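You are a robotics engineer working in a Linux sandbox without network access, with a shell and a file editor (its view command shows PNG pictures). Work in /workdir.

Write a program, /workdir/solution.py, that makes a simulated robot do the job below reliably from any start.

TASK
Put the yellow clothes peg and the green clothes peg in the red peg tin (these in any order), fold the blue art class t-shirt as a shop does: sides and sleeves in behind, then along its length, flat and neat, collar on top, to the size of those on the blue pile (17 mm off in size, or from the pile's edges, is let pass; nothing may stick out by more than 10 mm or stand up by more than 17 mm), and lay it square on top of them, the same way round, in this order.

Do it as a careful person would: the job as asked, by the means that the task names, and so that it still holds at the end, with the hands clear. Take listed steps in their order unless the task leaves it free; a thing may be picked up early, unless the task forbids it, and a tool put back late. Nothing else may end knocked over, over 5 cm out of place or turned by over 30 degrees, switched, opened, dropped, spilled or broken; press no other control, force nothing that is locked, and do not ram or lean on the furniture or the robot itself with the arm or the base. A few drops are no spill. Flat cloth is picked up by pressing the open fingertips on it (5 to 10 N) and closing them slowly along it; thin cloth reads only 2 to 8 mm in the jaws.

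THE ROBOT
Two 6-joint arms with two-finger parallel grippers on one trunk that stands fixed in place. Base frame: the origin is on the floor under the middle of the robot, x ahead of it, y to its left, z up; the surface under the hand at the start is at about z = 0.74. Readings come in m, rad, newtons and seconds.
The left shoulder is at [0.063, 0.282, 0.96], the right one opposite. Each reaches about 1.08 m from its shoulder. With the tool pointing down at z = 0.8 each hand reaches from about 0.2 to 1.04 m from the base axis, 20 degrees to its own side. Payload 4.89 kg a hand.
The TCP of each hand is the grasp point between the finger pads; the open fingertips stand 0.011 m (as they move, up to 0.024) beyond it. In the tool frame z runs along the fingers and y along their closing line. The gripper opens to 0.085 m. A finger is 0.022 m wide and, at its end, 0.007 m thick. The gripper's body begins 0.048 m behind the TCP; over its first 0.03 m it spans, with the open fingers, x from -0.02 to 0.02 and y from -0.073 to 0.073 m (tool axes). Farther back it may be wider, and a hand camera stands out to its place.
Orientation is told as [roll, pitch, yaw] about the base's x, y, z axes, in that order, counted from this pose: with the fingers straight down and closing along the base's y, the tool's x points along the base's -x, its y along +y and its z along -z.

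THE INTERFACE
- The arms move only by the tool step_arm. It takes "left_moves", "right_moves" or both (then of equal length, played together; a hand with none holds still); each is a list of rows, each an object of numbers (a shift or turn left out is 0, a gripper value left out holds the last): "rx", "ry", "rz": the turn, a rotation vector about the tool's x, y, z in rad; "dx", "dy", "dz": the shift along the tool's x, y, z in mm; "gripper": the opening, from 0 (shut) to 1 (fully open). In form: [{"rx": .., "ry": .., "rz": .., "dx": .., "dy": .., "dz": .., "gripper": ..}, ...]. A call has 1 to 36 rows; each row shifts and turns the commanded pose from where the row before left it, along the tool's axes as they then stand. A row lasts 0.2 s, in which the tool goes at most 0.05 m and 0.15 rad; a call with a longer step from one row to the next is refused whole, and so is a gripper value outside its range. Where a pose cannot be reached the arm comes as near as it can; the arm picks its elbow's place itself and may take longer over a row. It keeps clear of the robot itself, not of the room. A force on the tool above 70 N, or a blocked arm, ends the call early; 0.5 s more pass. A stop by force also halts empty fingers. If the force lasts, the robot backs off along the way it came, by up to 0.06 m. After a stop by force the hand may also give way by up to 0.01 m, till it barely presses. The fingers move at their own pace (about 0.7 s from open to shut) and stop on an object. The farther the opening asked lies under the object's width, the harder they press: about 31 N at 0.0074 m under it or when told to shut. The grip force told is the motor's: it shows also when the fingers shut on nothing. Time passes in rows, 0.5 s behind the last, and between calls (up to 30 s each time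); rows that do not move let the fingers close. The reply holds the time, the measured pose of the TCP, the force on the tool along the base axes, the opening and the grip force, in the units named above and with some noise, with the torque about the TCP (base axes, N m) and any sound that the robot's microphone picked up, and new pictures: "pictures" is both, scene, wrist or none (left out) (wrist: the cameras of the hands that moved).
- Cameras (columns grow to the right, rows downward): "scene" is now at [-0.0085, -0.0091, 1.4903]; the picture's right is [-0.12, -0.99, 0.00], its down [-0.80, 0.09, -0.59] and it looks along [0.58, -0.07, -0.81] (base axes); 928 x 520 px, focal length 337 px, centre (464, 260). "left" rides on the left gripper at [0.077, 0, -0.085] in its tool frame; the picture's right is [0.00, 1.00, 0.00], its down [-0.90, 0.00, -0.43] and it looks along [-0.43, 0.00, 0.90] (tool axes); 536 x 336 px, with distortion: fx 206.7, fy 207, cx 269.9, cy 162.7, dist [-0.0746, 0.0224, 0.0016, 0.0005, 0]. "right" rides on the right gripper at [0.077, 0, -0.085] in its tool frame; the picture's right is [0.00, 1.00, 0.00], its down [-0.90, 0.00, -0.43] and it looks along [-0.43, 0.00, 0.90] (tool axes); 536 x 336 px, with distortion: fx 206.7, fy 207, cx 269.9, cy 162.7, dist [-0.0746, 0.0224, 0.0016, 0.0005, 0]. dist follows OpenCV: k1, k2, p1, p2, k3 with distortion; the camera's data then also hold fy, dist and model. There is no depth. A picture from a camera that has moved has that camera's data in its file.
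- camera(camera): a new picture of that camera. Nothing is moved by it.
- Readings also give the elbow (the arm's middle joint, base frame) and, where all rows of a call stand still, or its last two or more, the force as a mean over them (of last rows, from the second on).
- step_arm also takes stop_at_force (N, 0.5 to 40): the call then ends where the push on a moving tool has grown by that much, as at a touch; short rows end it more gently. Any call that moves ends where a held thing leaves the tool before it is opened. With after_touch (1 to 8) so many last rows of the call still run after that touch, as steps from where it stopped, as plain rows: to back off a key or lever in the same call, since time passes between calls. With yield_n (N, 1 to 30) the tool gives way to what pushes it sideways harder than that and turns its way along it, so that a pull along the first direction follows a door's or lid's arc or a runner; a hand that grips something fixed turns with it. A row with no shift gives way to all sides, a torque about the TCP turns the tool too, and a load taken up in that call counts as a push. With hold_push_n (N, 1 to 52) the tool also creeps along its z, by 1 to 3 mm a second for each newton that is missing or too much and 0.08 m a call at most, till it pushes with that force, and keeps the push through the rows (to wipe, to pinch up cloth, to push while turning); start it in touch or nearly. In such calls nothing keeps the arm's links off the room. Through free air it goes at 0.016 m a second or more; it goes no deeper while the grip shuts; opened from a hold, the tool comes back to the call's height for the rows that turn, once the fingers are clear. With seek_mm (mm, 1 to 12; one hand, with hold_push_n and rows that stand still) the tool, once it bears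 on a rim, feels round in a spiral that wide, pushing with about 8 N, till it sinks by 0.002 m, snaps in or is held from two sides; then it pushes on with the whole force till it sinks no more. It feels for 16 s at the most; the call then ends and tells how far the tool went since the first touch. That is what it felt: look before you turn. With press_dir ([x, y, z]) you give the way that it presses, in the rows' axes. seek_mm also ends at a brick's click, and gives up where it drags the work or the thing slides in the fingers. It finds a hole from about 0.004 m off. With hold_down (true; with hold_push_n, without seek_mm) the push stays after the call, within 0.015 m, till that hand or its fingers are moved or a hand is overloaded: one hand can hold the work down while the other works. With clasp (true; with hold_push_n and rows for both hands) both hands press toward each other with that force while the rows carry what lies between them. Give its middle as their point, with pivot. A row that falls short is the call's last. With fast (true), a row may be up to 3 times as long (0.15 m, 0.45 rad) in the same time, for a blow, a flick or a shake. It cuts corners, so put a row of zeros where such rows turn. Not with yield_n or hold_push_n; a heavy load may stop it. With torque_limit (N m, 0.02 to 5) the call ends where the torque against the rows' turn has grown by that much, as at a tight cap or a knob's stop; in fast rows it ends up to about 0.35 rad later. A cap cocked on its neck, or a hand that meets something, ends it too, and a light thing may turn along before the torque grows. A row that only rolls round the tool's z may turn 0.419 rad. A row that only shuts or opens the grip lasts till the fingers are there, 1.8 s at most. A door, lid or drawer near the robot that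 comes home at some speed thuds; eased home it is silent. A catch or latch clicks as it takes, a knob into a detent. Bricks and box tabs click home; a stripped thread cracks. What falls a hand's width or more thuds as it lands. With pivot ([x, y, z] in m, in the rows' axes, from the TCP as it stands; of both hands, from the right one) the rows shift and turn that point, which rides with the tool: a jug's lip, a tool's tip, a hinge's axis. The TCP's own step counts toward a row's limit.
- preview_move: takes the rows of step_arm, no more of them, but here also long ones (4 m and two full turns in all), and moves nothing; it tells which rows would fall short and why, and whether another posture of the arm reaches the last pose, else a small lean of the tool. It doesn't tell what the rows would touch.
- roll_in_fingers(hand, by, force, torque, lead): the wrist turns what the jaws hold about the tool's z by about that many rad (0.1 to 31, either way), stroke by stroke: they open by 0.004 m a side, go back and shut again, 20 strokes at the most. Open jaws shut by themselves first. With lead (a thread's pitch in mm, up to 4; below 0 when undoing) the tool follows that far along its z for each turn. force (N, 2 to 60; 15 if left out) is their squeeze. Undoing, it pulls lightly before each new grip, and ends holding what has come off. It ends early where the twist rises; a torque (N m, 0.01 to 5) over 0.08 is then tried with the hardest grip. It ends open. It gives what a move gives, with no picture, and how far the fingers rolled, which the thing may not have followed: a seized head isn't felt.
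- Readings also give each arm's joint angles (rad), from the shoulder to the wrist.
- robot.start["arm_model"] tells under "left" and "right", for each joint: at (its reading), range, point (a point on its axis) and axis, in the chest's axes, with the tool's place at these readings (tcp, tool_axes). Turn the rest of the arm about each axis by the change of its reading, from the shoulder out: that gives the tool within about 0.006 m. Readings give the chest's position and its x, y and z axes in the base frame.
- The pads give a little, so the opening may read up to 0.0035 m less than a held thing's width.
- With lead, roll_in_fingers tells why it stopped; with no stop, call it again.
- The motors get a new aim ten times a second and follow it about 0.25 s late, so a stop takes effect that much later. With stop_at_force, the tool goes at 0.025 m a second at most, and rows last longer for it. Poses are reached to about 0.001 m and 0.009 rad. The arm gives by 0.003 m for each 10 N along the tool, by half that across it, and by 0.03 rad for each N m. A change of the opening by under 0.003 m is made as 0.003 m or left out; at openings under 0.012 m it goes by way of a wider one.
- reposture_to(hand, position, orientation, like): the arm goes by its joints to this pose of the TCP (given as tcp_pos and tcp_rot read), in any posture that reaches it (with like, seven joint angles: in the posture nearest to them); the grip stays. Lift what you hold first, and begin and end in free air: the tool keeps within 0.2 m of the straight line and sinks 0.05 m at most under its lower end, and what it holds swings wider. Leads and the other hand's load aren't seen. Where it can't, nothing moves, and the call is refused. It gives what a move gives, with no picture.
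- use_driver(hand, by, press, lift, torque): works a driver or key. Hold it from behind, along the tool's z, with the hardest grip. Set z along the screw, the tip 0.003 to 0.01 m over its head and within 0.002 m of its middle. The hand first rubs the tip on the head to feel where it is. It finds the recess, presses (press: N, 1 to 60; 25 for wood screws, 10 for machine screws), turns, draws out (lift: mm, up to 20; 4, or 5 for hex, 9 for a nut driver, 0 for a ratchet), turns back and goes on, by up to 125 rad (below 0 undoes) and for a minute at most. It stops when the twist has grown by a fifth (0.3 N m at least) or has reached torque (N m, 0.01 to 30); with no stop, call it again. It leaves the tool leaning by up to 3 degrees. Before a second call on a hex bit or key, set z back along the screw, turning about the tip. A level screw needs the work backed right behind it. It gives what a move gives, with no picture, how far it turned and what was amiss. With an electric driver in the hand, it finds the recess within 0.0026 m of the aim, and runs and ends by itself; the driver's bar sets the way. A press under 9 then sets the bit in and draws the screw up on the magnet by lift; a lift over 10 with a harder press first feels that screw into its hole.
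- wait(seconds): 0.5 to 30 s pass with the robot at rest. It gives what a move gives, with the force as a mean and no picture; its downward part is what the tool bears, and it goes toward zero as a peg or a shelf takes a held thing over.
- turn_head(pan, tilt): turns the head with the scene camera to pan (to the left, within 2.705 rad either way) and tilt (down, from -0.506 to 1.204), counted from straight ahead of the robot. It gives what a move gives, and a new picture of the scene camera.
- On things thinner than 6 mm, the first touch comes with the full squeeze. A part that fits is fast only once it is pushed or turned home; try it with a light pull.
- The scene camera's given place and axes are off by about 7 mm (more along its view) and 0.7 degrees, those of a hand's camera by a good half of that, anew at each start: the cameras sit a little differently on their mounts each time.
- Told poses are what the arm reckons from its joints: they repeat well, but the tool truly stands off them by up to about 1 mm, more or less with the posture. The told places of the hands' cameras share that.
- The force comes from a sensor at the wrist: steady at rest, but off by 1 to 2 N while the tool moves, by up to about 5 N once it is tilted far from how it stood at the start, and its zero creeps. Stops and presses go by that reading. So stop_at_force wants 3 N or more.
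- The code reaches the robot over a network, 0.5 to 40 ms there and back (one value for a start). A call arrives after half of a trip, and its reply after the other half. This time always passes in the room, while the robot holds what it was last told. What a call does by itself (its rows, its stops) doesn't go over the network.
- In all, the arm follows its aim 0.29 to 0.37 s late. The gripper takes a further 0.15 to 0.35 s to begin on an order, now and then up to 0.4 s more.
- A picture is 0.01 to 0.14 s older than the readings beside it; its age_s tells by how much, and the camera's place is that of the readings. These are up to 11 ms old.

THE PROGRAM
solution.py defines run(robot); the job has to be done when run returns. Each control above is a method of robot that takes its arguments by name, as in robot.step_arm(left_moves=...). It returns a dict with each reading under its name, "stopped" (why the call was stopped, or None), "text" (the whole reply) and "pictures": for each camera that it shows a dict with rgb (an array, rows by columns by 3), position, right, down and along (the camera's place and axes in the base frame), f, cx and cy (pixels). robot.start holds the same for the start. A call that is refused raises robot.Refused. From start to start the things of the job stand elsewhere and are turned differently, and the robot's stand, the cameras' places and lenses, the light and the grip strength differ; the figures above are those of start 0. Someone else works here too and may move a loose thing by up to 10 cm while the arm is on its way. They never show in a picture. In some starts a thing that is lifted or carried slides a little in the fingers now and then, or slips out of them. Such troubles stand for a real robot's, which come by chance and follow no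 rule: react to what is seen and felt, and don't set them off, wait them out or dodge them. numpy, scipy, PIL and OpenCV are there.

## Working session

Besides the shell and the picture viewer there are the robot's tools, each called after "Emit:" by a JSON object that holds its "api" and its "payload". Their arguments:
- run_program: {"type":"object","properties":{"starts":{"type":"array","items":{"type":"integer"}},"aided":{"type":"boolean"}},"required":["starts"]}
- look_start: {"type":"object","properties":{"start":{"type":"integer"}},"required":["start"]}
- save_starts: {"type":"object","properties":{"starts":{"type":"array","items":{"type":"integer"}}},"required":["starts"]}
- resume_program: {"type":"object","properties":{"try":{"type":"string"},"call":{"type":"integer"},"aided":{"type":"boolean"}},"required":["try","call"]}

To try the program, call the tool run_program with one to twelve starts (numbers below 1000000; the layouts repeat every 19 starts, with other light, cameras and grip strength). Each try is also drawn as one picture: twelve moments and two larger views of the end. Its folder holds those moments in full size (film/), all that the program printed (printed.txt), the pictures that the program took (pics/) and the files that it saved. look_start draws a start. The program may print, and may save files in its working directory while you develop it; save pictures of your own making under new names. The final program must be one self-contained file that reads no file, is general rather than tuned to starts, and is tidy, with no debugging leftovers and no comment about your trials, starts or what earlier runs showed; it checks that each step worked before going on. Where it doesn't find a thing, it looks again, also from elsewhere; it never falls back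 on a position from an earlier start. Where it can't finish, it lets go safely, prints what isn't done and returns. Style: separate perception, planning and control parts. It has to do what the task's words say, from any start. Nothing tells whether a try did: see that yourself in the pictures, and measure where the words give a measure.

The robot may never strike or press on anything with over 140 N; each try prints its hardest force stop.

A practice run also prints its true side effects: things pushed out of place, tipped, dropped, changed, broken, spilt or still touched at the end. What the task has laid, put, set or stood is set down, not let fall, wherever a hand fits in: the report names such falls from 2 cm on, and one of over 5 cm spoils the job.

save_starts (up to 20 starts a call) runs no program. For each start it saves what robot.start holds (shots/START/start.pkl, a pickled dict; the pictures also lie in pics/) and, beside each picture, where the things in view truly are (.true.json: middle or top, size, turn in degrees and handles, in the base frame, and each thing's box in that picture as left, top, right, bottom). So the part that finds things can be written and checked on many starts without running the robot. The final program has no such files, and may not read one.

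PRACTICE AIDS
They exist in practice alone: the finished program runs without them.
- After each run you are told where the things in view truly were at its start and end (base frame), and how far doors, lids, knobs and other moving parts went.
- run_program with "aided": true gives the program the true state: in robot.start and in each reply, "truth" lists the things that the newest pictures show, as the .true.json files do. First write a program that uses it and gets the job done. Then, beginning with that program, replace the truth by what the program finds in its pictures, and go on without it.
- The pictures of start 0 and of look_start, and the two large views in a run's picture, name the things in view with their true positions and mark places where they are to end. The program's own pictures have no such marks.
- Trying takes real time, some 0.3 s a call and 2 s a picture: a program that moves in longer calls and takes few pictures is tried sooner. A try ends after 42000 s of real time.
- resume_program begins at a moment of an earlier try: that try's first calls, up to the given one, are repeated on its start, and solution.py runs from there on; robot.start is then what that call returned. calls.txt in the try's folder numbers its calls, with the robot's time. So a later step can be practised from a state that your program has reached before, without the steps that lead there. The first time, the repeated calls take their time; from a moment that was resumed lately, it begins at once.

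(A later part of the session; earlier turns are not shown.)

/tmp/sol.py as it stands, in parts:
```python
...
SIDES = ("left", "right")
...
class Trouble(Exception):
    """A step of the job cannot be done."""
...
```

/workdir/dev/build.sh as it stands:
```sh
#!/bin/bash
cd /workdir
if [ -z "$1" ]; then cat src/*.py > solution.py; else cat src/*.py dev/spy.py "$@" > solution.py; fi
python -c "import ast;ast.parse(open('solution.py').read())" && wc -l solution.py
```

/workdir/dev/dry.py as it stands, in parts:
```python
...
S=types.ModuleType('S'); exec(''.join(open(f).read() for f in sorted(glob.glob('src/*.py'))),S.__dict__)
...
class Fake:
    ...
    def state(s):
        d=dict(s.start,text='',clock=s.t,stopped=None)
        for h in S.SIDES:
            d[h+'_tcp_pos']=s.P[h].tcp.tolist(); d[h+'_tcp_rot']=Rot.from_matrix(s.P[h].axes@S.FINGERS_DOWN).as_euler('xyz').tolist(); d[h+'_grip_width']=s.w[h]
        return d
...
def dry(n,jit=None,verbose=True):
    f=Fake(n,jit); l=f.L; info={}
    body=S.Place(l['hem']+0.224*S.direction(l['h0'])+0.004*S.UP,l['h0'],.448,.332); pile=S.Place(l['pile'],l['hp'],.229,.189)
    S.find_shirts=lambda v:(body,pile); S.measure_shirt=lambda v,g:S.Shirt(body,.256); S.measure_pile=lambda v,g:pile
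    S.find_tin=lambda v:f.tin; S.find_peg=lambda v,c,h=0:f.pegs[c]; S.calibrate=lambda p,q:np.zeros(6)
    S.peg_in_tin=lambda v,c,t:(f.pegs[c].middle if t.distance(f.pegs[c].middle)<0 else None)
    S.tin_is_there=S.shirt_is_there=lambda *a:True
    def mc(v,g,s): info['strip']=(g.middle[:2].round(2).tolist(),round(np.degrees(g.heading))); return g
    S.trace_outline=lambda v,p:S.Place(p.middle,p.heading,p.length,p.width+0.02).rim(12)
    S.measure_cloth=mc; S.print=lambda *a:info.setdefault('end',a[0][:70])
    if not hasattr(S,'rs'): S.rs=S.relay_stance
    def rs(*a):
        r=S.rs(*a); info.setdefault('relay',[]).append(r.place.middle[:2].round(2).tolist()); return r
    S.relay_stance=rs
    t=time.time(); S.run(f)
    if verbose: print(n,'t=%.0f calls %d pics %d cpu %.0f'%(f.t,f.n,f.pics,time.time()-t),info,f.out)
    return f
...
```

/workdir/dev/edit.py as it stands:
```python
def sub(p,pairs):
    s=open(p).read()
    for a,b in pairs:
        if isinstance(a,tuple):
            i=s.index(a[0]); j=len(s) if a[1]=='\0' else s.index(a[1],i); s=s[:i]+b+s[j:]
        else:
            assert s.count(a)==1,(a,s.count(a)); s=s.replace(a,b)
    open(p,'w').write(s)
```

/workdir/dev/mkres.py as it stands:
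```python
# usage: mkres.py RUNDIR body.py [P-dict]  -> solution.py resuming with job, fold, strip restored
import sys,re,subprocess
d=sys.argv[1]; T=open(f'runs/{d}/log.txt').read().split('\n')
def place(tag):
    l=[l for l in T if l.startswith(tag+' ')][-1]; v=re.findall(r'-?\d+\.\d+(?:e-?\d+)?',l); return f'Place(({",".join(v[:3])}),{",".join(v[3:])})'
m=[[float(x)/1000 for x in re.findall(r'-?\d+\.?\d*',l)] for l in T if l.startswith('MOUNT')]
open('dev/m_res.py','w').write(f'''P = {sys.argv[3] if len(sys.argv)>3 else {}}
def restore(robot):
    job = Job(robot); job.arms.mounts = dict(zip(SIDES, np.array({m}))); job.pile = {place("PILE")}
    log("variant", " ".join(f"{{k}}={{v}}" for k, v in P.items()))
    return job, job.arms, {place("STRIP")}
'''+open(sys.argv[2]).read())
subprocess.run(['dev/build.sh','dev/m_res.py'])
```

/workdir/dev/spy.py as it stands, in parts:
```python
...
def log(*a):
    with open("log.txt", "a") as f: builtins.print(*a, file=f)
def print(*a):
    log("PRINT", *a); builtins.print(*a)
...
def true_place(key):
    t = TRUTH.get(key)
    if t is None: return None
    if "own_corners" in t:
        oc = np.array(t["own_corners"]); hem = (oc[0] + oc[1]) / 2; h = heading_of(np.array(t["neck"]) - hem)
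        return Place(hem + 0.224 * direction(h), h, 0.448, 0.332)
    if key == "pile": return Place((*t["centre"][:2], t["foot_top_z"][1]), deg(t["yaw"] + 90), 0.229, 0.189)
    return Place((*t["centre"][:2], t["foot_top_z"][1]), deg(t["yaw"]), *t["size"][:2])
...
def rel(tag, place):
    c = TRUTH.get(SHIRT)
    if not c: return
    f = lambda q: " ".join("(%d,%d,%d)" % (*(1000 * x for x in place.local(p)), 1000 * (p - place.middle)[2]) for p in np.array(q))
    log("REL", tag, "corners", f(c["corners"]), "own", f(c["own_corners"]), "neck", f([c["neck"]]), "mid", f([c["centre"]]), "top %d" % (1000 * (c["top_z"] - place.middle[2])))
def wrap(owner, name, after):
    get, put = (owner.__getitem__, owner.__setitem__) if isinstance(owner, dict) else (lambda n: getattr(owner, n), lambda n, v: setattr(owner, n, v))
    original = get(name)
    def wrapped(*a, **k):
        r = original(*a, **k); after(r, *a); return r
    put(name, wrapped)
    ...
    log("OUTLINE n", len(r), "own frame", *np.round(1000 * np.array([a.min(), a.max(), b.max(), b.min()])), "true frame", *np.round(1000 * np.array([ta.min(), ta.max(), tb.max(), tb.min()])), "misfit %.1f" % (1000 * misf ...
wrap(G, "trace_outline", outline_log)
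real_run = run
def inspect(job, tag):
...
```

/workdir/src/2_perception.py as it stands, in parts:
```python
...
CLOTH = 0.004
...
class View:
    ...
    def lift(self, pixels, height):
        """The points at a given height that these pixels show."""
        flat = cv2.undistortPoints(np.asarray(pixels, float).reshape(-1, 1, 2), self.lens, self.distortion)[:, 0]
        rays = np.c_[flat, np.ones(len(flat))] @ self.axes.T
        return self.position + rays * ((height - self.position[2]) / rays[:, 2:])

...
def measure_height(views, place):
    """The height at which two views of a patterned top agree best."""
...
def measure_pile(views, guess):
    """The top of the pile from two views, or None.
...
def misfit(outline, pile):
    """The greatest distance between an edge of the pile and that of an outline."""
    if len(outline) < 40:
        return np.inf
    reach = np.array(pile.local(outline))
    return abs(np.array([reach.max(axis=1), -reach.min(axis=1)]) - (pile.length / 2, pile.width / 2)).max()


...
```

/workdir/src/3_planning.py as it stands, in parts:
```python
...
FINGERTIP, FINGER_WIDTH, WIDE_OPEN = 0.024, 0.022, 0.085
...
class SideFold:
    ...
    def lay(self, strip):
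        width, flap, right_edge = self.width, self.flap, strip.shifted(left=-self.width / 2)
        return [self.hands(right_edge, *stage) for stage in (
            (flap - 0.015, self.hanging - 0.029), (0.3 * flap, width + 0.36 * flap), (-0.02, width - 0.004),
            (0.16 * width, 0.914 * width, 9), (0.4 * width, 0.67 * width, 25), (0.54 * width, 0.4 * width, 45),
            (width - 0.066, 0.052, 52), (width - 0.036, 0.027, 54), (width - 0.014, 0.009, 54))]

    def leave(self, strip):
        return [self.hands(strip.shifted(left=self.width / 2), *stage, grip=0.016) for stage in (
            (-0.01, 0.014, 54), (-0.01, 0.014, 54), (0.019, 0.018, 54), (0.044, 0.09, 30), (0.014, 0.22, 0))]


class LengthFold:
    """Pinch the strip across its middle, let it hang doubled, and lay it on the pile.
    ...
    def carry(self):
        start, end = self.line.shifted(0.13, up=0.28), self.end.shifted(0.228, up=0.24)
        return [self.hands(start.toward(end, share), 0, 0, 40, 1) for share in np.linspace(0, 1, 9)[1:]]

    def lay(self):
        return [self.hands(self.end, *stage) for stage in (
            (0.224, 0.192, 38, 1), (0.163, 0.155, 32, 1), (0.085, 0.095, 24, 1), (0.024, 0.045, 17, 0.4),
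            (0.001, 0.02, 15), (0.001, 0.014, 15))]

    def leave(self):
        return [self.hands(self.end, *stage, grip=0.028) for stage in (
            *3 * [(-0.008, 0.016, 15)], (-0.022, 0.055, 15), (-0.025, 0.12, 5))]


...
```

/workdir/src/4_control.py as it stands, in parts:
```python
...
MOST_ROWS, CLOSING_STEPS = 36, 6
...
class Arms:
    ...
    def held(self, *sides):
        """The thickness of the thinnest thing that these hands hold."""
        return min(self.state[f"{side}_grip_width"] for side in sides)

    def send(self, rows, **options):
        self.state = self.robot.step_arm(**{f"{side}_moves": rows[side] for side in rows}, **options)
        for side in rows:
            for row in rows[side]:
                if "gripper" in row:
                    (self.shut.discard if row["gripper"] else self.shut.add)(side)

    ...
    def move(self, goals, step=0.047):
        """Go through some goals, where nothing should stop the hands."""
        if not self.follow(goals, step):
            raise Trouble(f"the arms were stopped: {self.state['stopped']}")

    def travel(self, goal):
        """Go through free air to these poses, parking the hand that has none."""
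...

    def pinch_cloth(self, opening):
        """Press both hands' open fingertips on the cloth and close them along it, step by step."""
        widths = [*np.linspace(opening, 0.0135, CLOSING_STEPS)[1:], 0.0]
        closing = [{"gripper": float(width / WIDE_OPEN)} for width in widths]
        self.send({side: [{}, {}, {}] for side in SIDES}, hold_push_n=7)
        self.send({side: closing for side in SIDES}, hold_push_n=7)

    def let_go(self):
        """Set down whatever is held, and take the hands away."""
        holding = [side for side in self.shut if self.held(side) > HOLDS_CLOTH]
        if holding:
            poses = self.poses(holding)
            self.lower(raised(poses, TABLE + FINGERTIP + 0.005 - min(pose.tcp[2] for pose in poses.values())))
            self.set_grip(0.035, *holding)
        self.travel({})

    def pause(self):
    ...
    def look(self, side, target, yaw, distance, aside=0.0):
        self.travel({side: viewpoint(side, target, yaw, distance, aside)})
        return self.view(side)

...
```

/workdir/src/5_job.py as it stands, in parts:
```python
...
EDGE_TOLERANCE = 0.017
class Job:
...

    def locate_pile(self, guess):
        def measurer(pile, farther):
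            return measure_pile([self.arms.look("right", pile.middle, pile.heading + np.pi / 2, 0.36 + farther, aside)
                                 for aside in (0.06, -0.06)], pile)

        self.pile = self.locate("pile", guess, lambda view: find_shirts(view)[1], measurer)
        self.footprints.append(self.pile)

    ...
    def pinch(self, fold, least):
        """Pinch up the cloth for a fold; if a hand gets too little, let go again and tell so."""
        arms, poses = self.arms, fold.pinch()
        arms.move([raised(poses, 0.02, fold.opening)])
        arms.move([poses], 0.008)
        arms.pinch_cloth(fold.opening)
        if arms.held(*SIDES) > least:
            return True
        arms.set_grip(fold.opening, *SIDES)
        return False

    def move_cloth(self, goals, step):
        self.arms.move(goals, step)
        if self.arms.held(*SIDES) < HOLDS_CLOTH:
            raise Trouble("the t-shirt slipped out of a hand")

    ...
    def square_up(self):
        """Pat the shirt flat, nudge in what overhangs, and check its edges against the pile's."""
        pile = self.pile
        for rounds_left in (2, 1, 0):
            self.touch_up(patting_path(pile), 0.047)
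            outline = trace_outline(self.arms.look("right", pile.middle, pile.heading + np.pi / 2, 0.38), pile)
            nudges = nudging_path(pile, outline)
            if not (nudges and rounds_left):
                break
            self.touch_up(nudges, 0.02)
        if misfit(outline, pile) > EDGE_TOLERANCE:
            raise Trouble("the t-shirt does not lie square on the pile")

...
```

```bash
cd /workdir && cat > /tmp/e1.py <<'EOF'
import sys; sys.path.insert(0,'dev')
from edit import sub
sub('src/4_control.py',[(('    def pinch_cloth(self, opening):','    def let_go(self):'),
'''    def pinch_cloth(self, opening):
        """Press both hands' open fingertips on the cloth and close them along it, step by step.

        Cloth that shifts between them may stop the closing early; it then goes on from there.
        Tells whether the fingers have shut."""
        steps = np.linspace(opening, 0.0135, CLOSING_STEPS)[1:]
        for _ in range(3):
            widths = [*steps[steps < self.held(*SIDES) - 0.003], 0.0]
            closing = [{"gripper": float(width / WIDE_OPEN)} for width in widths]
            self.send({side: [{}, {}, {}] for side in SIDES}, hold_push_n=7)
            self.send({side: closing for side in SIDES}, hold_push_n=7)
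            if not self.state["stopped"]:
                return True
        return False

''')])
sub('src/5_job.py',[
('''        arms.pinch_cloth(fold.opening)
        if arms.held(*SIDES) > least:
''','''        if arms.pinch_cloth(fold.opening) and arms.held(*SIDES) > least:
'''),
('''    def locate_pile(self, guess):
        def measurer(pile, farther):
            return measure_pile([self.arms.look("right", pile.middle, pile.heading + np.pi / 2, 0.36 + farther, aside)
                                 for aside in (0.06, -0.06)], pile)

''','''    def views_of_pile(self, pile, distance):
        return [self.arms.look("right", pile.middle, pile.heading + np.pi / 2, distance, aside)
                for aside in (0.06, -0.06)]

    def locate_pile(self, guess):
        def measurer(pile, farther):
            return measure_pile(self.views_of_pile(pile, 0.36 + farther), pile)

'''),
('''        if misfit(outline, pile) > EDGE_TOLERANCE:
''','''        if measure_height(self.views_of_pile(pile, 0.38), pile) < pile.middle[2] + CLOTH / 2:
            raise Trouble("the t-shirt has not come onto the pile")
        if misfit(outline, pile) > EDGE_TOLERANCE:
''')])
sub('dev/dry.py',[("S.tin_is_there=S.shirt_is_there=lambda *a:True","S.tin_is_there=S.shirt_is_there=lambda *a:True; S.measure_height=lambda v,p:0.8")])
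sub('dev/spy.py',[('wrap(G, "trace_outline", outline_log)','wrap(G, "trace_outline", outline_log)\nwrap(G, "measure_height", lambda r, v, p: log("HEIGHT %.4f over %.4f" % (r, p.middle[2])))')])
EOF
python /tmp/e1.py && python dev/dry.py 0 5 11 && cat > dev/r_stop.py <<'EOF'
def main(robot):
    job, arms, strip = restore(robot)
    wrap(Job, "move_cloth", lambda r, job, *a: rel("moved", true_place("pile")))
    fold = LengthFold(strip, job.pile)
    ok = arms.pinch_cloth(fold.opening)
    print("pinched", ok, arms.held("left"), arms.held("right"))
    job.move_cloth(fold.lift(), 0.035)
    job.move_cloth(fold.carry(), 0.04)
    job.move_cloth(fold.lay(), 0.022)
    arms.move(fold.leave(), 0.02)
    try: job.square_up()
    finally: inspect(job, "end")
    arms.travel({})
EOF
python dev/mkres.py 027_start1031 dev/r_stop.py && sed -n 140,152p runs/027_start1031/calls.txt | cut -c1-200
```

```text
0 t=273 calls 93 pics 36 cpu 2 {'strip': ([0.6, 0.06], 50), 'end': 'Done: the pegs are in the tin and the t-shirt lies folded on the pile.'} []
5 t=308 calls 113 pics 40 cpu 9 {'relay': [[0.47, 0.08], [0.47, 0.08]], 'strip': ([0.69, 0.2], 40), 'end': 'Done: the pegs are in the tin and the t-shirt lies folded on the pile.'} []
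11 t=275 calls 93 pics 36 cpu 2 {'strip': ([0.7, 0.1], 50), 'end': 'Done: the pegs are in the tin and the t-shirt lies folded on the pile.'} []
1284 solution.py
140 249.7 s wait
141 249.7 s camera
142 253.2 s step_arm
143 254.2 s wait
144 254.2 s camera
145 256.8 s step_arm
146 257.9 s step_arm
147 259.2 s step_arm
148 260.5 s step_arm
149 263.0 s step_arm
150 266.0 s step_arm
151 270.8 s step_arm
152 275.3 s step_arm
```

Emit:
{"api": "resume_program", "payload": {"try": "027_start1031", "call": 149, "aided": true}}

```text
start 1031: the program ran to its end; ended at 327 s after 27 calls; force stops 0; side effects: none; picture: runs/028_start1031/film.png
truly, at the start (base frame, m): yellow clothes peg middle [0.629, 0.566, 0.748], turned -178.0 degrees; peg tin top [0.81, -0.245, 0.744], turned -90.0 degrees; green clothes peg middle [0.861, 0.486, 0.748], turned 175.0 degrees; blue art class t-shirt middle [0.756, 0.175, 0.742], its own corners (two of the hem, then the upper outer ends) [[0.505, 0.309, 0.742], [0.549, -0.021, 0.742], [0.903, -0.06, 0.743], [0.836, 0.44, 0.743]], the middle of its top edge [0.957, 0.202, 0.742], 100% lying open; folded blue t-shirt middle [0.58, -0.187, 0.771], turned -97.0 degrees; folded blue t-shirt middle [0.59, -0.191, 0.75], turned -100.0 degrees; red peg tin middle [0.81, -0.245, 0.757], turned -90.0 degrees
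truly, at the end (base frame, m): yellow clothes peg middle [0.8, -0.241, 0.752], turned -89.0 degrees; peg tin top [0.811, -0.245, 0.744], turned -90.0 degrees; green clothes peg middle [0.827, -0.242, 0.753], turned -89.0 degrees; blue art class t-shirt middle [0.567, -0.188, 0.794], its own corners (two of the hem, then the upper outer ends) [[0.66, -0.167, 0.793], [0.646, -0.215, 0.786], [0.636, -0.15, 0.794], [0.602, -0.232, 0.8]], the middle of its top edge [0.68, -0.205, 0.783], 27% lying open; folded blue t-shirt middle [0.58, -0.187, 0.771], turned -97.0 degrees
pinched True 0.0068 0.0065
```

```bash
cd /workdir && grep -v "^  #" runs/028_start1031/log.txt | cut -c1-260; python dev/rep2.py 028 end
```

```text
variant 
PRINT pinched True 0.0068 0.0065
REL moved corners (43,483,49) (174,418,226) (208,490,45) (90,557,54) own (82,463,45) (110,441,38) (80,491,82) (156,464,114) neck (120,479,36) mid (117,470,147) top 254
REL moved corners (60,-23,73) (196,-73,51) (190,68,55) (102,67,53) own (117,26,46) (104,-15,45) (133,39,85) (147,-38,120) neck (145,-1,41) mid (136,0,152) top 260
REL moved corners (-98,-82,18) (103,-94,16) (100,82,12) (-96,80,19) own (80,28,13) (71,-21,7) (54,41,15) (31,-45,23) neck (102,-7,1) mid (-8,-3,14) top 36
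OUTLINE n 95 own frame -121.0 112.0 91.0 -97.0 true frame -121.0 112.0 92.0 -96.0 misfit 7.0
HEIGHT 0.8050 over 0.7820
pile [0.58, -0.187, 0.782] -0.12217304763960307
REL end corners (-106,-86,18) (101,-93,10) (88,92,6) (-114,75,26) own (76,29,11) (68,-19,4) (51,43,12) (27,-41,18) neck (101,-5,1) mid (-12,-2,12) top 31
```

View /workdir/view/a.png

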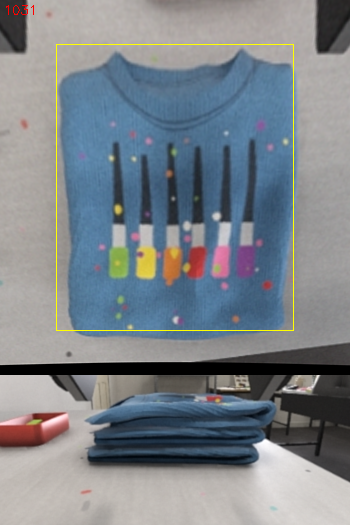

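```bash
cd /workdir && dev/build.sh && awk 'length>120' solution.py | wc -l; python -m pyflakes solution.py 2>&1 | head; cp solution.py dev/solution_v1.py
```

```text
1177 solution.py
0
python3.13: No module named pyflakes
```

Emit:
{"api": "run_program", "payload": {"starts": [1036,1037,1038,1039,1040,1041,1042,1043,1044,1045,1046,1047]}}

```text
start 1036: the program ran to its end; ended at 279 s after 152 calls; force stops 0; side effects: none; picture: runs/029_start1036/film.png
truly, at the start (base frame, m): yellow clothes peg middle [0.534, 0.378, 0.748], turned 156.0 degrees; peg tin top [0.81, -0.395, 0.744], turned -90.0 degrees; green clothes peg middle [0.497, 0.225, 0.748], turned 22.0 degrees; blue art class t-shirt middle [0.706, 0.011, 0.742], its own corners (two of the hem, then the upper outer ends) [[0.458, 0.152, 0.742], [0.493, -0.179, 0.742], [0.847, -0.228, 0.743], [0.794, 0.274, 0.743]], the middle of its top edge [0.908, 0.032, 0.742], 100% lying open; folded blue t-shirt middle [0.586, -0.313, 0.771], turned -83.0 degrees; folded blue t-shirt middle [0.598, -0.304, 0.75], turned -86.0 degrees
truly, at the end (base frame, m): yellow clothes peg middle [0.82, -0.4, 0.753], turned 97.0 degrees; peg tin top [0.809, -0.396, 0.744], turned -89.0 degrees; green clothes peg middle [0.8, -0.399, 0.752], turned -88.0 degrees; blue art class t-shirt middle [0.569, -0.314, 0.793], its own corners (two of the hem, then the upper outer ends) [[0.653, -0.283, 0.788], [0.658, -0.328, 0.789], [0.632, -0.277, 0.796], [0.621, -0.358, 0.808]], the middle of its top edge [0.683, -0.302, 0.783], 28% lying open; folded blue t-shirt middle [0.582, -0.314, 0.771], turned -83.0 degrees; folded blue t-shirt middle [0.594, -0.305, 0.75], turned -86.0 degrees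; red peg tin middle [0.809, -0.396, 0.757], turned -89.0 degrees
Done: the pegs are in the tin and the t-shirt lies folded on the pile.

start 1037: the program ran to its end; ended at 260 s after 137 calls; force stops 0; side effects: none; picture: runs/029_start1037/film.png
truly, at the start (base frame, m): yellow clothes peg middle [0.5, 0.255, 0.748], turned -71.0 degrees; peg tin top [0.81, -0.345, 0.744], turned -90.0 degrees; green clothes peg middle [0.636, 0.276, 0.748], turned 42.0 degrees; blue art class t-shirt middle [0.706, 0.061, 0.742], its own corners (two of the hem, then the upper outer ends) [[0.458, 0.202, 0.742], [0.493, -0.129, 0.742], [0.847, -0.178, 0.743], [0.794, 0.324, 0.743]], the middle of its top edge [0.908, 0.082, 0.742], 100% lying open; folded blue t-shirt middle [0.582, -0.332, 0.771], turned -96.0 degrees; folded blue t-shirt middle [0.592, -0.335, 0.75], turned -99.0 degrees
truly, at the end (base frame, m): yellow clothes peg middle [0.802, -0.348, 0.752], turned 90.0 degrees; peg tin top [0.812, -0.346, 0.744], turned -89.0 degrees; green clothes peg middle [0.824, -0.352, 0.752], turned -89.0 degrees; blue art class t-shirt middle [0.572, -0.332, 0.795], its own corners (two of the hem, then the upper outer ends) [[0.669, -0.317, 0.791], [0.659, -0.348, 0.79], [0.638, -0.29, 0.791], [0.615, -0.387, 0.807]], the middle of its top edge [0.681, -0.357, 0.783], 27% lying open; folded blue t-shirt middle [0.582, -0.332, 0.771], turned -96.0 degrees; folded blue t-shirt middle [0.592, -0.335, 0.75], turned -99.0 degrees; red peg tin middle [0.812, -0.346, 0.757], turned -89.0 degrees
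Done: the pegs are in the tin and the t-shirt lies folded on the pile.

start 1038: the program ran to its end; ended at 275 s after 155 calls; force stops 0; side effects: none; picture: runs/029_start1038/film.png
truly, at the start (base frame, m): yellow clothes peg middle [0.591, 0.358, 0.748], turned -179.0 degrees; peg tin top [0.71, -0.295, 0.744], turned -90.0 degrees; green clothes peg middle [0.629, 0.466, 0.748], turned -10.0 degrees; blue art class t-shirt middle [0.576, 0.111, 0.742], its own corners (two of the hem, then the upper outer ends) [[0.329, 0.253, 0.742], [0.363, -0.078, 0.743], [0.715, -0.128, 0.743], [0.663, 0.371, 0.744]], the middle of its top edge [0.778, 0.131, 0.742], 100% lying open; folded blue t-shirt middle [0.497, -0.233, 0.771], turned -100.0 degrees; folded blue t-shirt middle [0.507, -0.236, 0.75], turned -102.0 degrees; red peg tin middle [0.71, -0.295, 0.757], turned -90.0 degrees
truly, at the end (base frame, m): yellow clothes peg middle [0.693, -0.31, 0.752], turned 90.0 degrees; peg tin top [0.707, -0.295, 0.744], turned -90.0 degrees; green clothes peg middle [0.718, -0.295, 0.753], turned -96.0 degrees; blue art class t-shirt middle [0.481, -0.23, 0.794], its own corners (two of the hem, then the upper outer ends) [[0.572, -0.202, 0.785], [0.554, -0.24, 0.786], [0.551, -0.204, 0.796], [0.524, -0.284, 0.8]], the middle of its top edge [0.597, -0.246, 0.783], 28% lying open; red peg tin middle [0.707, -0.295, 0.757], turned -90.0 degrees; folded blue t-shirt middle [0.497, -0.233, 0.771], turned -100.0 degrees; folded blue t-shirt middle [0.507, -0.236, 0.75], turned -102.0 degrees
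Done: the pegs are in the tin and the t-shirt lies folded on the pile.

start 1039: the program ran to its end; ended at 313 s after 167 calls; force stops 0; side effects: none; picture: runs/029_start1039/film.png
truly, at the start (base frame, m): yellow clothes peg middle [0.618, 0.427, 0.748], turned -30.0 degrees; peg tin top [0.86, -0.245, 0.744], turned -90.0 degrees; green clothes peg middle [0.777, 0.455, 0.748], turned -95.0 degrees; blue art class t-shirt middle [0.767, 0.151, 0.742], its own corners (two of the hem, then the upper outer ends) [[0.526, 0.303, 0.742], [0.546, -0.029, 0.742], [0.897, -0.093, 0.743], [0.866, 0.41, 0.743]], the middle of its top edge [0.97, 0.164, 0.742], 100% lying open; folded blue t-shirt middle [0.618, -0.23, 0.771], turned -86.0 degrees; folded blue t-shirt middle [0.63, -0.224, 0.75], turned -89.0 degrees
truly, at the end (base frame, m): yellow clothes peg middle [0.849, -0.236, 0.752], turned 90.0 degrees; peg tin top [0.859, -0.245, 0.744], turned -91.0 degrees; green clothes peg middle [0.868, -0.24, 0.752], turned -90.0 degrees; blue art class t-shirt middle [0.606, -0.23, 0.794], its own corners (two of the hem, then the upper outer ends) [[0.698, -0.184, 0.794], [0.683, -0.23, 0.791], [0.672, -0.184, 0.797], [0.645, -0.273, 0.796]], the middle of its top edge [0.723, -0.22, 0.783], 29% lying open; folded blue t-shirt middle [0.618, -0.23, 0.771], turned -86.0 degrees; folded blue t-shirt middle [0.63, -0.224, 0.75], turned -89.0 degrees
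Done: the pegs are in the tin and the t-shirt lies folded on the pile.

start 1040: the program ran to its end; ended at 290 s after 147 calls; force stops 0; side effects: none; picture: runs/029_start1040/film.png
truly, at the start (base frame, m): yellow clothes peg middle [0.464, 0.34, 0.748], turned -134.0 degrees; peg tin top [0.76, -0.395, 0.744], turned -90.0 degrees; green clothes peg middle [0.573, 0.289, 0.748], turned -35.0 degrees; blue art class t-shirt middle [0.713, 0.001, 0.742], its own corners (two of the hem, then the upper outer ends) [[0.465, 0.142, 0.742], [0.501, -0.189, 0.742], [0.854, -0.238, 0.743], [0.8, 0.264, 0.743]], the middle of its top edge [0.915, 0.022, 0.742], 100% lying open; folded blue t-shirt middle [0.54, -0.374, 0.771], turned -87.0 degrees; folded blue t-shirt middle [0.552, -0.368, 0.75], turned -89.0 degrees; red peg tin middle [0.76, -0.395, 0.757], turned -90.0 degrees
truly, at the end (base frame, m): yellow clothes peg middle [0.751, -0.396, 0.752], turned 90.0 degrees; peg tin top [0.76, -0.396, 0.744], turned -89.0 degrees; green clothes peg middle [0.77, -0.398, 0.752], turned -89.0 degrees; blue art class t-shirt middle [0.527, -0.376, 0.794], its own corners (two of the hem, then the upper outer ends) [[0.62, -0.344, 0.792], [0.622, -0.384, 0.789], [0.582, -0.328, 0.793], [0.57, -0.423, 0.799]], the middle of its top edge [0.64, -0.377, 0.783], 27% lying open; folded blue t-shirt middle [0.54, -0.374, 0.771], turned -86.0 degrees; folded blue t-shirt middle [0.552, -0.367, 0.75], turned -89.0 degrees; red peg tin middle [0.76, -0.396, 0.757], turned -89.0 degrees
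Done: the pegs are in the tin and the t-shirt lies folded on the pile.

start 1041: the program ran to its end; ended at 286 s after 147 calls; force stops 0; side effects: none; picture: runs/029_start1041/film.png
truly, at the start (base frame, m): yellow clothes peg middle [0.452, 0.235, 0.748], turned -132.0 degrees; peg tin top [0.76, -0.445, 0.744], turned -90.0 degrees; green clothes peg middle [0.621, 0.254, 0.748], turned -119.0 degrees; blue art class t-shirt middle [0.656, -0.039, 0.742], its own corners (two of the hem, then the upper outer ends) [[0.408, 0.102, 0.742], [0.443, -0.229, 0.742], [0.797, -0.278, 0.743], [0.744, 0.224, 0.743]], the middle of its top edge [0.858, -0.018, 0.742], 100% lying open; red peg tin middle [0.76, -0.445, 0.757], turned -90.0 degrees; folded blue t-shirt middle [0.549, -0.477, 0.771], turned -92.0 degrees; folded blue t-shirt middle [0.559, -0.476, 0.75], turned -95.0 degrees
truly, at the end (base frame, m): yellow clothes peg middle [0.748, -0.445, 0.752], turned 89.0 degrees; peg tin top [0.76, -0.445, 0.744], turned -90.0 degrees; green clothes peg middle [0.774, -0.442, 0.753], turned 84.0 degrees; blue art class t-shirt middle [0.537, -0.478, 0.793], its own corners (two of the hem, then the upper outer ends) [[0.627, -0.464, 0.792], [0.626, -0.494, 0.788], [0.596, -0.435, 0.791], [0.573, -0.536, 0.797]], the middle of its top edge [0.653, -0.486, 0.783], 27% lying open; folded blue t-shirt middle [0.549, -0.477, 0.771], turned -92.0 degrees; folded blue t-shirt middle [0.559, -0.476, 0.75], turned -95.0 degrees; red peg tin middle [0.76, -0.445, 0.757], turned -90.0 degrees
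Done: the pegs are in the tin and the t-shirt lies folded on the pile.

start 1042: the program ran to its end; ended at 293 s after 152 calls; force stops 0; side effects: none; picture: runs/029_start1042/film.png
truly, at the start (base frame, m): yellow clothes peg middle [0.562, 0.35, 0.748], turned 58.0 degrees; peg tin top [0.86, -0.345, 0.744], turned -90.0 degrees; green clothes peg middle [0.738, 0.412, 0.748], turned 3.0 degrees; blue art class t-shirt middle [0.756, 0.061, 0.742], its own corners (two of the hem, then the upper outer ends) [[0.508, 0.202, 0.742], [0.543, -0.129, 0.742], [0.897, -0.178, 0.743], [0.844, 0.324, 0.743]], the middle of its top edge [0.958, 0.082, 0.742], 100% lying open; folded blue t-shirt middle [0.643, -0.368, 0.771], turned -74.0 degrees; folded blue t-shirt middle [0.653, -0.356, 0.75], turned -77.0 degrees; red peg tin middle [0.86, -0.345, 0.757], turned -90.0 degrees
truly, at the end (base frame, m): yellow clothes peg middle [0.847, -0.351, 0.752], turned -89.0 degrees; peg tin top [0.858, -0.345, 0.744], turned -90.0 degrees; green clothes peg middle [0.874, -0.348, 0.753], turned -90.0 degrees; blue art class t-shirt middle [0.63, -0.37, 0.793], its own corners (two of the hem, then the upper outer ends) [[0.707, -0.316, 0.79], [0.723, -0.369, 0.789], [0.67, -0.313, 0.794], [0.693, -0.392, 0.799]], the middle of its top edge [0.741, -0.336, 0.783], 29% lying open; folded blue t-shirt middle [0.643, -0.368, 0.771], turned -74.0 degrees; folded blue t-shirt middle [0.653, -0.356, 0.75], turned -77.0 degrees
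Done: the pegs are in the tin and the t-shirt lies folded on the pile.

start 1043: the program ran to its end; ended at 362 s after 187 calls; force stops 0; side effects: none; picture: runs/029_start1043/film.png
truly, at the start (base frame, m): yellow clothes peg middle [0.678, 0.374, 0.748], turned 95.0 degrees; peg tin top [0.86, -0.345, 0.744], turned -90.0 degrees; green clothes peg middle [0.841, 0.404, 0.748], turned -154.0 degrees; blue art class t-shirt middle [0.793, 0.045, 0.742], its own corners (two of the hem, then the upper outer ends) [[0.548, 0.19, 0.742], [0.577, -0.141, 0.742], [0.929, -0.197, 0.742], [0.885, 0.306, 0.743]], the middle of its top edge [0.995, 0.062, 0.742], 100% lying open; folded blue t-shirt middle [0.658, -0.315, 0.771], turned -86.0 degrees; folded blue t-shirt middle [0.67, -0.308, 0.75], turned -89.0 degrees; red peg tin middle [0.86, -0.345, 0.757], turned -90.0 degrees
truly, at the end (base frame, m): yellow clothes peg middle [0.846, -0.351, 0.752], turned -88.0 degrees; peg tin top [0.856, -0.345, 0.744], turned -90.0 degrees; green clothes peg middle [0.872, -0.349, 0.753], turned 99.0 degrees; blue art class t-shirt middle [0.646, -0.318, 0.792], its own corners (two of the hem, then the upper outer ends) [[0.727, -0.297, 0.787], [0.728, -0.325, 0.793], [0.712, -0.282, 0.796], [0.695, -0.363, 0.795]], the middle of its top edge [0.761, -0.311, 0.783], 29% lying open; folded blue t-shirt middle [0.658, -0.315, 0.771], turned -86.0 degrees; folded blue t-shirt middle [0.67, -0.308, 0.75], turned -89.0 degrees
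Done: the pegs are in the tin and the t-shirt lies folded on the pile.

start 1044: the program ran to its end; ended at 315 s after 170 calls; force stops 0; side effects: none; picture: runs/029_start1044/film.png
truly, at the start (base frame, m): yellow clothes peg middle [0.634, 0.398, 0.748], turned 44.0 degrees; peg tin top [0.86, -0.245, 0.744], turned -90.0 degrees; green clothes peg middle [0.744, 0.507, 0.748], turned 52.0 degrees; blue art class t-shirt middle [0.756, 0.161, 0.742], its own corners (two of the hem, then the upper outer ends) [[0.508, 0.302, 0.742], [0.543, -0.029, 0.742], [0.897, -0.078, 0.743], [0.844, 0.424, 0.743]], the middle of its top edge [0.958, 0.182, 0.742], 100% lying open; folded blue t-shirt middle [0.641, -0.238, 0.771], turned -105.0 degrees; folded blue t-shirt middle [0.65, -0.237, 0.75], turned -108.0 degrees; red peg tin middle [0.86, -0.245, 0.757], turned -90.0 degrees
truly, at the end (base frame, m): yellow clothes peg middle [0.85, -0.242, 0.752], turned 90.0 degrees; peg tin top [0.861, -0.244, 0.744], turned -91.0 degrees; green clothes peg middle [0.88, -0.239, 0.753], turned 93.0 degrees; blue art class t-shirt middle [0.63, -0.232, 0.794], its own corners (two of the hem, then the upper outer ends) [[0.718, -0.237, 0.792], [0.701, -0.26, 0.795], [0.697, -0.203, 0.791], [0.668, -0.286, 0.798]], the middle of its top edge [0.746, -0.26, 0.783], 29% lying open; folded blue t-shirt middle [0.641, -0.238, 0.771], turned -105.0 degrees; folded blue t-shirt middle [0.65, -0.237, 0.75], turned -108.0 degrees
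Done: the pegs are in the tin and the t-shirt lies folded on the pile.

start 1045: the program ran to its end; ended at 259 s after 137 calls; force stops 0; side effects: none; picture: runs/029_start1045/film.png
truly, at the start (base frame, m): yellow clothes peg middle [0.54, 0.363, 0.748], turned -123.0 degrees; peg tin top [0.71, -0.445, 0.744], turned -90.0 degrees; green clothes peg middle [0.496, 0.155, 0.748], turned 21.0 degrees; blue art class t-shirt middle [0.606, -0.039, 0.742], its own corners (two of the hem, then the upper outer ends) [[0.358, 0.102, 0.742], [0.393, -0.229, 0.742], [0.747, -0.278, 0.743], [0.694, 0.224, 0.743]], the middle of its top edge [0.808, -0.018, 0.742], 100% lying open; folded blue t-shirt middle [0.494, -0.389, 0.771], turned -82.0 degrees; folded blue t-shirt middle [0.506, -0.379, 0.75], turned -85.0 degrees; red peg tin middle [0.71, -0.445, 0.757], turned -90.0 degrees
truly, at the end (base frame, m): yellow clothes peg middle [0.724, -0.451, 0.753], turned 93.0 degrees; peg tin top [0.709, -0.445, 0.744], turned -91.0 degrees; green clothes peg middle [0.7, -0.449, 0.752], turned -89.0 degrees; blue art class t-shirt middle [0.48, -0.391, 0.794], its own corners (two of the hem, then the upper outer ends) [[0.566, -0.351, 0.795], [0.574, -0.398, 0.794], [0.532, -0.34, 0.792], [0.534, -0.43, 0.802]], the middle of its top edge [0.594, -0.378, 0.783], 28% lying open; folded blue t-shirt middle [0.492, -0.389, 0.771], turned -82.0 degrees; folded blue t-shirt middle [0.504, -0.379, 0.75], turned -85.0 degrees; red peg tin middle [0.709, -0.445, 0.757], turned -91.0 degrees
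Done: the pegs are in the tin and the t-shirt lies folded on the pile.

start 1046: the program ran to its end; ended at 259 s after 137 calls; force stops 0; side effects: none; picture: runs/029_start1046/film.png
truly, at the start (base frame, m): yellow clothes peg middle [0.49, 0.319, 0.748], turned -61.0 degrees; peg tin top [0.81, -0.445, 0.744], turned -90.0 degrees; green clothes peg middle [0.647, 0.219, 0.748], turned 124.0 degrees; blue art class t-shirt middle [0.706, -0.039, 0.742], its own corners (two of the hem, then the upper outer ends) [[0.458, 0.102, 0.742], [0.493, -0.229, 0.742], [0.847, -0.278, 0.743], [0.794, 0.224, 0.743]], the middle of its top edge [0.908, -0.018, 0.742], 100% lying open; folded blue t-shirt middle [0.584, -0.368, 0.771], turned -95.0 degrees; folded blue t-shirt middle [0.594, -0.37, 0.75], turned -98.0 degrees; red peg tin middle [0.81, -0.445, 0.757], turned -90.0 degrees
truly, at the end (base frame, m): yellow clothes peg middle [0.801, -0.449, 0.752], turned 90.0 degrees; peg tin top [0.81, -0.445, 0.744], turned -90.0 degrees; green clothes peg middle [0.819, -0.448, 0.752], turned -91.0 degrees; blue art class t-shirt middle [0.573, -0.369, 0.794], its own corners (two of the hem, then the upper outer ends) [[0.669, -0.353, 0.787], [0.664, -0.389, 0.794], [0.636, -0.321, 0.797], [0.612, -0.431, 0.802]], the middle of its top edge [0.689, -0.385, 0.783], 27% lying open; folded blue t-shirt middle [0.584, -0.368, 0.771], turned -95.0 degrees; folded blue t-shirt middle [0.594, -0.37, 0.75], turned -98.0 degrees; red peg tin middle [0.81, -0.445, 0.757], turned -90.0 degrees
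Done: the pegs are in the tin and the t-shirt lies folded on the pile.

start 1047: the program ran to its end; ended at 336 s after 180 calls; force stops 0; side effects: none; picture: runs/029_start1047/film.png
truly, at the start (base frame, m): yellow clothes peg middle [0.624, 0.39, 0.748], turned -131.0 degrees; peg tin top [0.81, -0.345, 0.744], turned -90.0 degrees; green clothes peg middle [0.783, 0.415, 0.748], turned -69.0 degrees; blue art class t-shirt middle [0.732, 0.047, 0.742], its own corners (two of the hem, then the upper outer ends) [[0.48, 0.18, 0.742], [0.526, -0.15, 0.742], [0.88, -0.187, 0.743], [0.811, 0.313, 0.743]], the middle of its top edge [0.933, 0.075, 0.742], 100% lying open; folded blue t-shirt middle [0.611, -0.296, 0.771], turned -80.0 degrees; folded blue t-shirt middle [0.622, -0.284, 0.75], turned -83.0 degrees; red peg tin middle [0.81, -0.345, 0.757], turned -90.0 degrees
truly, at the end (base frame, m): yellow clothes peg middle [0.8, -0.346, 0.752], turned 90.0 degrees; peg tin top [0.809, -0.345, 0.744], turned -89.0 degrees; green clothes peg middle [0.819, -0.349, 0.752], turned -91.0 degrees; blue art class t-shirt middle [0.594, -0.299, 0.793], its own corners (two of the hem, then the upper outer ends) [[0.673, -0.256, 0.788], [0.672, -0.305, 0.791], [0.65, -0.259, 0.797], [0.646, -0.327, 0.803]], the middle of its top edge [0.706, -0.272, 0.783], 29% lying open; folded blue t-shirt middle [0.611, -0.296, 0.771], turned -80.0 degrees; folded blue t-shirt middle [0.622, -0.284, 0.75], turned -83.0 degrees; red peg tin middle [0.809, -0.345, 0.757], turned -89.0 degrees
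Done: the pegs are in the tin and the t-shirt lies folded on the pile.
```

```bash
cd /workdir && ls runs/029_start1036 runs/029_start1036/film; ls runs/029_start1036/pics | tr '\n' ' '; cat dev/viz.py; cat dev/rep2.py; cat runs/029_start1036/printed.txt
```

```text
runs/029_start1036:
calls.txt
film
film.png
pics
printed.txt
solution.py

runs/029_start1036/film:
00_0s.png
01_17s.png
02_44s.png
03_61s.png
04_69s.png
05_92s.png
06_109s.png
07_135s.png
08_160s.png
09_194s.png
10_247s.png
11_279s.png
000_left.json 000_left.png 000_right.json 000_right.png 000_scene.json 000_scene.png 002_scene.json 002_scene.png 006_left.json 006_left.png 009_left.json 009_left.png 013_left.json 013_left.png 017_right.json 017_right.png 021_right.json 021_right.png 024_right.json 024_right.png 028_left.json 028_left.png 032_right.json 032_right.png 034_scene.json 034_scene.png 038_right.json 038_right.png 041_right.json 041_right.png 044_scene.json 044_scene.png 047_right.json 047_right.png 050_scene.json 050_scene.png 052_scene.json 052_scene.png 056_right.json 056_right.png 059_right.json 059_right.png 068_right.json 068_right.png 079_right.json 079_right.png 082_scene.json 082_scene.png 085_left.json 085_left.png 088_left.json 088_left.png 103_right.json 103_right.png 106_right.json 106_right.png 115_right.json 115_right.png 125_right.json 125_right.png 129_left.json 129_left.png 132_right.json 132_right.png 136_right.json 136_right.png 148_right.json 148_right.png 151_right.json 151_right.png 155_right.json 155_right.png 174_right.json 174_right.png 177_right.json 177_right.png 180_right.json 180_right.png import json, cv2, numpy as np
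def load(path):
    d=json.load(open(path.replace('.png','.json')))
    d={k:(np.array(v) if isinstance(v,list) else v) for k,v in d.items()}
    d['rgb']=cv2.imread(path)[:,:,::-1]
    return d
def project(c,P):
    q=P-c['position']
    z=q@c['along']; x=q@c['right']/z; y=q@c['down']/z
    if 'dist' in c:
        k1,k2,p1,p2,k3=c['dist']; r2=x*x+y*y; k=1+k1*r2+k2*r2*r2+k3*r2**3
        x,y=x*k+2*p1*x*y+p2*(r2+2*x*x), y*k+p1*(r2+2*y*y)+2*p2*x*y
    u=c['f']*x+c['cx']; v=c.get('fy',c['f'])*y+c['cy']
    u=np.where(z>0.01,u,-9); return u,v
def top(c,origin,yaw,a0,a1,b0,b1,z,res=0.001,grid=0.05):
    """image up = +a, image left = +b"""
    a=np.arange(a1,a0,-res); b=np.arange(b1,b0,-res)
    B,A=np.meshgrid(b,a)
    u=np.array([np.cos(yaw),np.sin(yaw)]); v=np.array([-u[1],u[0]])
    P=np.dstack([origin[0]+A*u[0]+B*v[0],origin[1]+A*u[1]+B*v[1],np.full_like(A,z)])
    U,Vv=project(c,P)
    im=cv2.remap(np.ascontiguousarray(c['rgb'][:,:,::-1]),U.astype(np.float32),Vv.astype(np.float32),cv2.INTER_CUBIC)
    if grid:
        ov=im.copy()
        for g in np.arange(np.ceil(a0/grid),a1/grid)*grid:
            y=int(round((a1-g)/res)); cv2.line(ov,(0,y),(im.shape[1],y),(0,255,255),1); cv2.putText(im,'%d'%round(g*1000),(2,y-2),0,0.4,(0,0,255),1); cv2.putText(ov,'%d'%round(g*1000),(2,y-2),0,0.4,(0,0,255),1)
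        for g in np.arange(np.ceil(b0/grid),b1/grid)*grid:
            x=int(round((b1-g)/res)); cv2.line(ov,(x,0),(x,im.shape[0]),(0,255,255),1); cv2.putText(im,'%d'%round(g*1000),(x+2,12),0,0.4,(0,0,255),1); cv2.putText(ov,'%d'%round(g*1000),(x+2,12),0,0.4,(0,0,255),1)
        im=cv2.addWeighted(im,0.75,ov,0.25,0)
    return im
import sys,glob,re,os; sys.path.insert(0,'dev')
from viz import *
run=sys.argv[1]; tag=sys.argv[2] if len(sys.argv)>2 else 'end'
dirs=sorted(glob.glob(f'runs/{run}_start*'),key=lambda d:int(d.split('start')[1])); ims=[]
for d in dirs:
    if not os.path.exists(d+f'/z_{tag}_right.png'): continue
    L=open(d+'/log.txt').read().split('\n')
    pl=[l for l in L if l.startswith('pile')][0]; m=re.findall(r'-?\d+\.\d+(?:e-?\d+)?',pl); o=(float(m[0]),float(m[1])); hp=float(m[3])
    im=top(load(d+f'/z_{tag}_right.png'),o,hp,-0.15,0.15,-0.14,0.14,0.795,0.0008,0)[:375,:350].copy()
    f=lambda a,b:(int((0.14-b)/0.0008),int((0.15-a)/0.0008))
    cv2.rectangle(im,f(0.1145,0.0945),f(-0.1145,-0.0945),(0,255,255),1)
    var=[l[8:] for l in L if l.startswith('variant')]
    cv2.putText(im,d.split('start')[1]+' '+(var[0][:44] if var else ''),(3,14),0,0.42,(0,0,255),1)
    s=cv2.imread(d+f'/z_{tag}_left.png')[70:220,95:445][::-1,::-1]
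    ims.append(np.vstack([im,cv2.resize(s,(350,150),interpolation=cv2.INTER_CUBIC)]))
n=min(len(ims),5 if len(ims)<=10 else 6)
while len(ims)%n: ims.append(np.zeros_like(ims[0]))
cv2.imwrite('view/a.png',np.vstack([np.hstack(ims[i:i+n]) for i in range(0,len(ims),n)]))
Done: the pegs are in the tin and the t-shirt lies folded on the pile.
```

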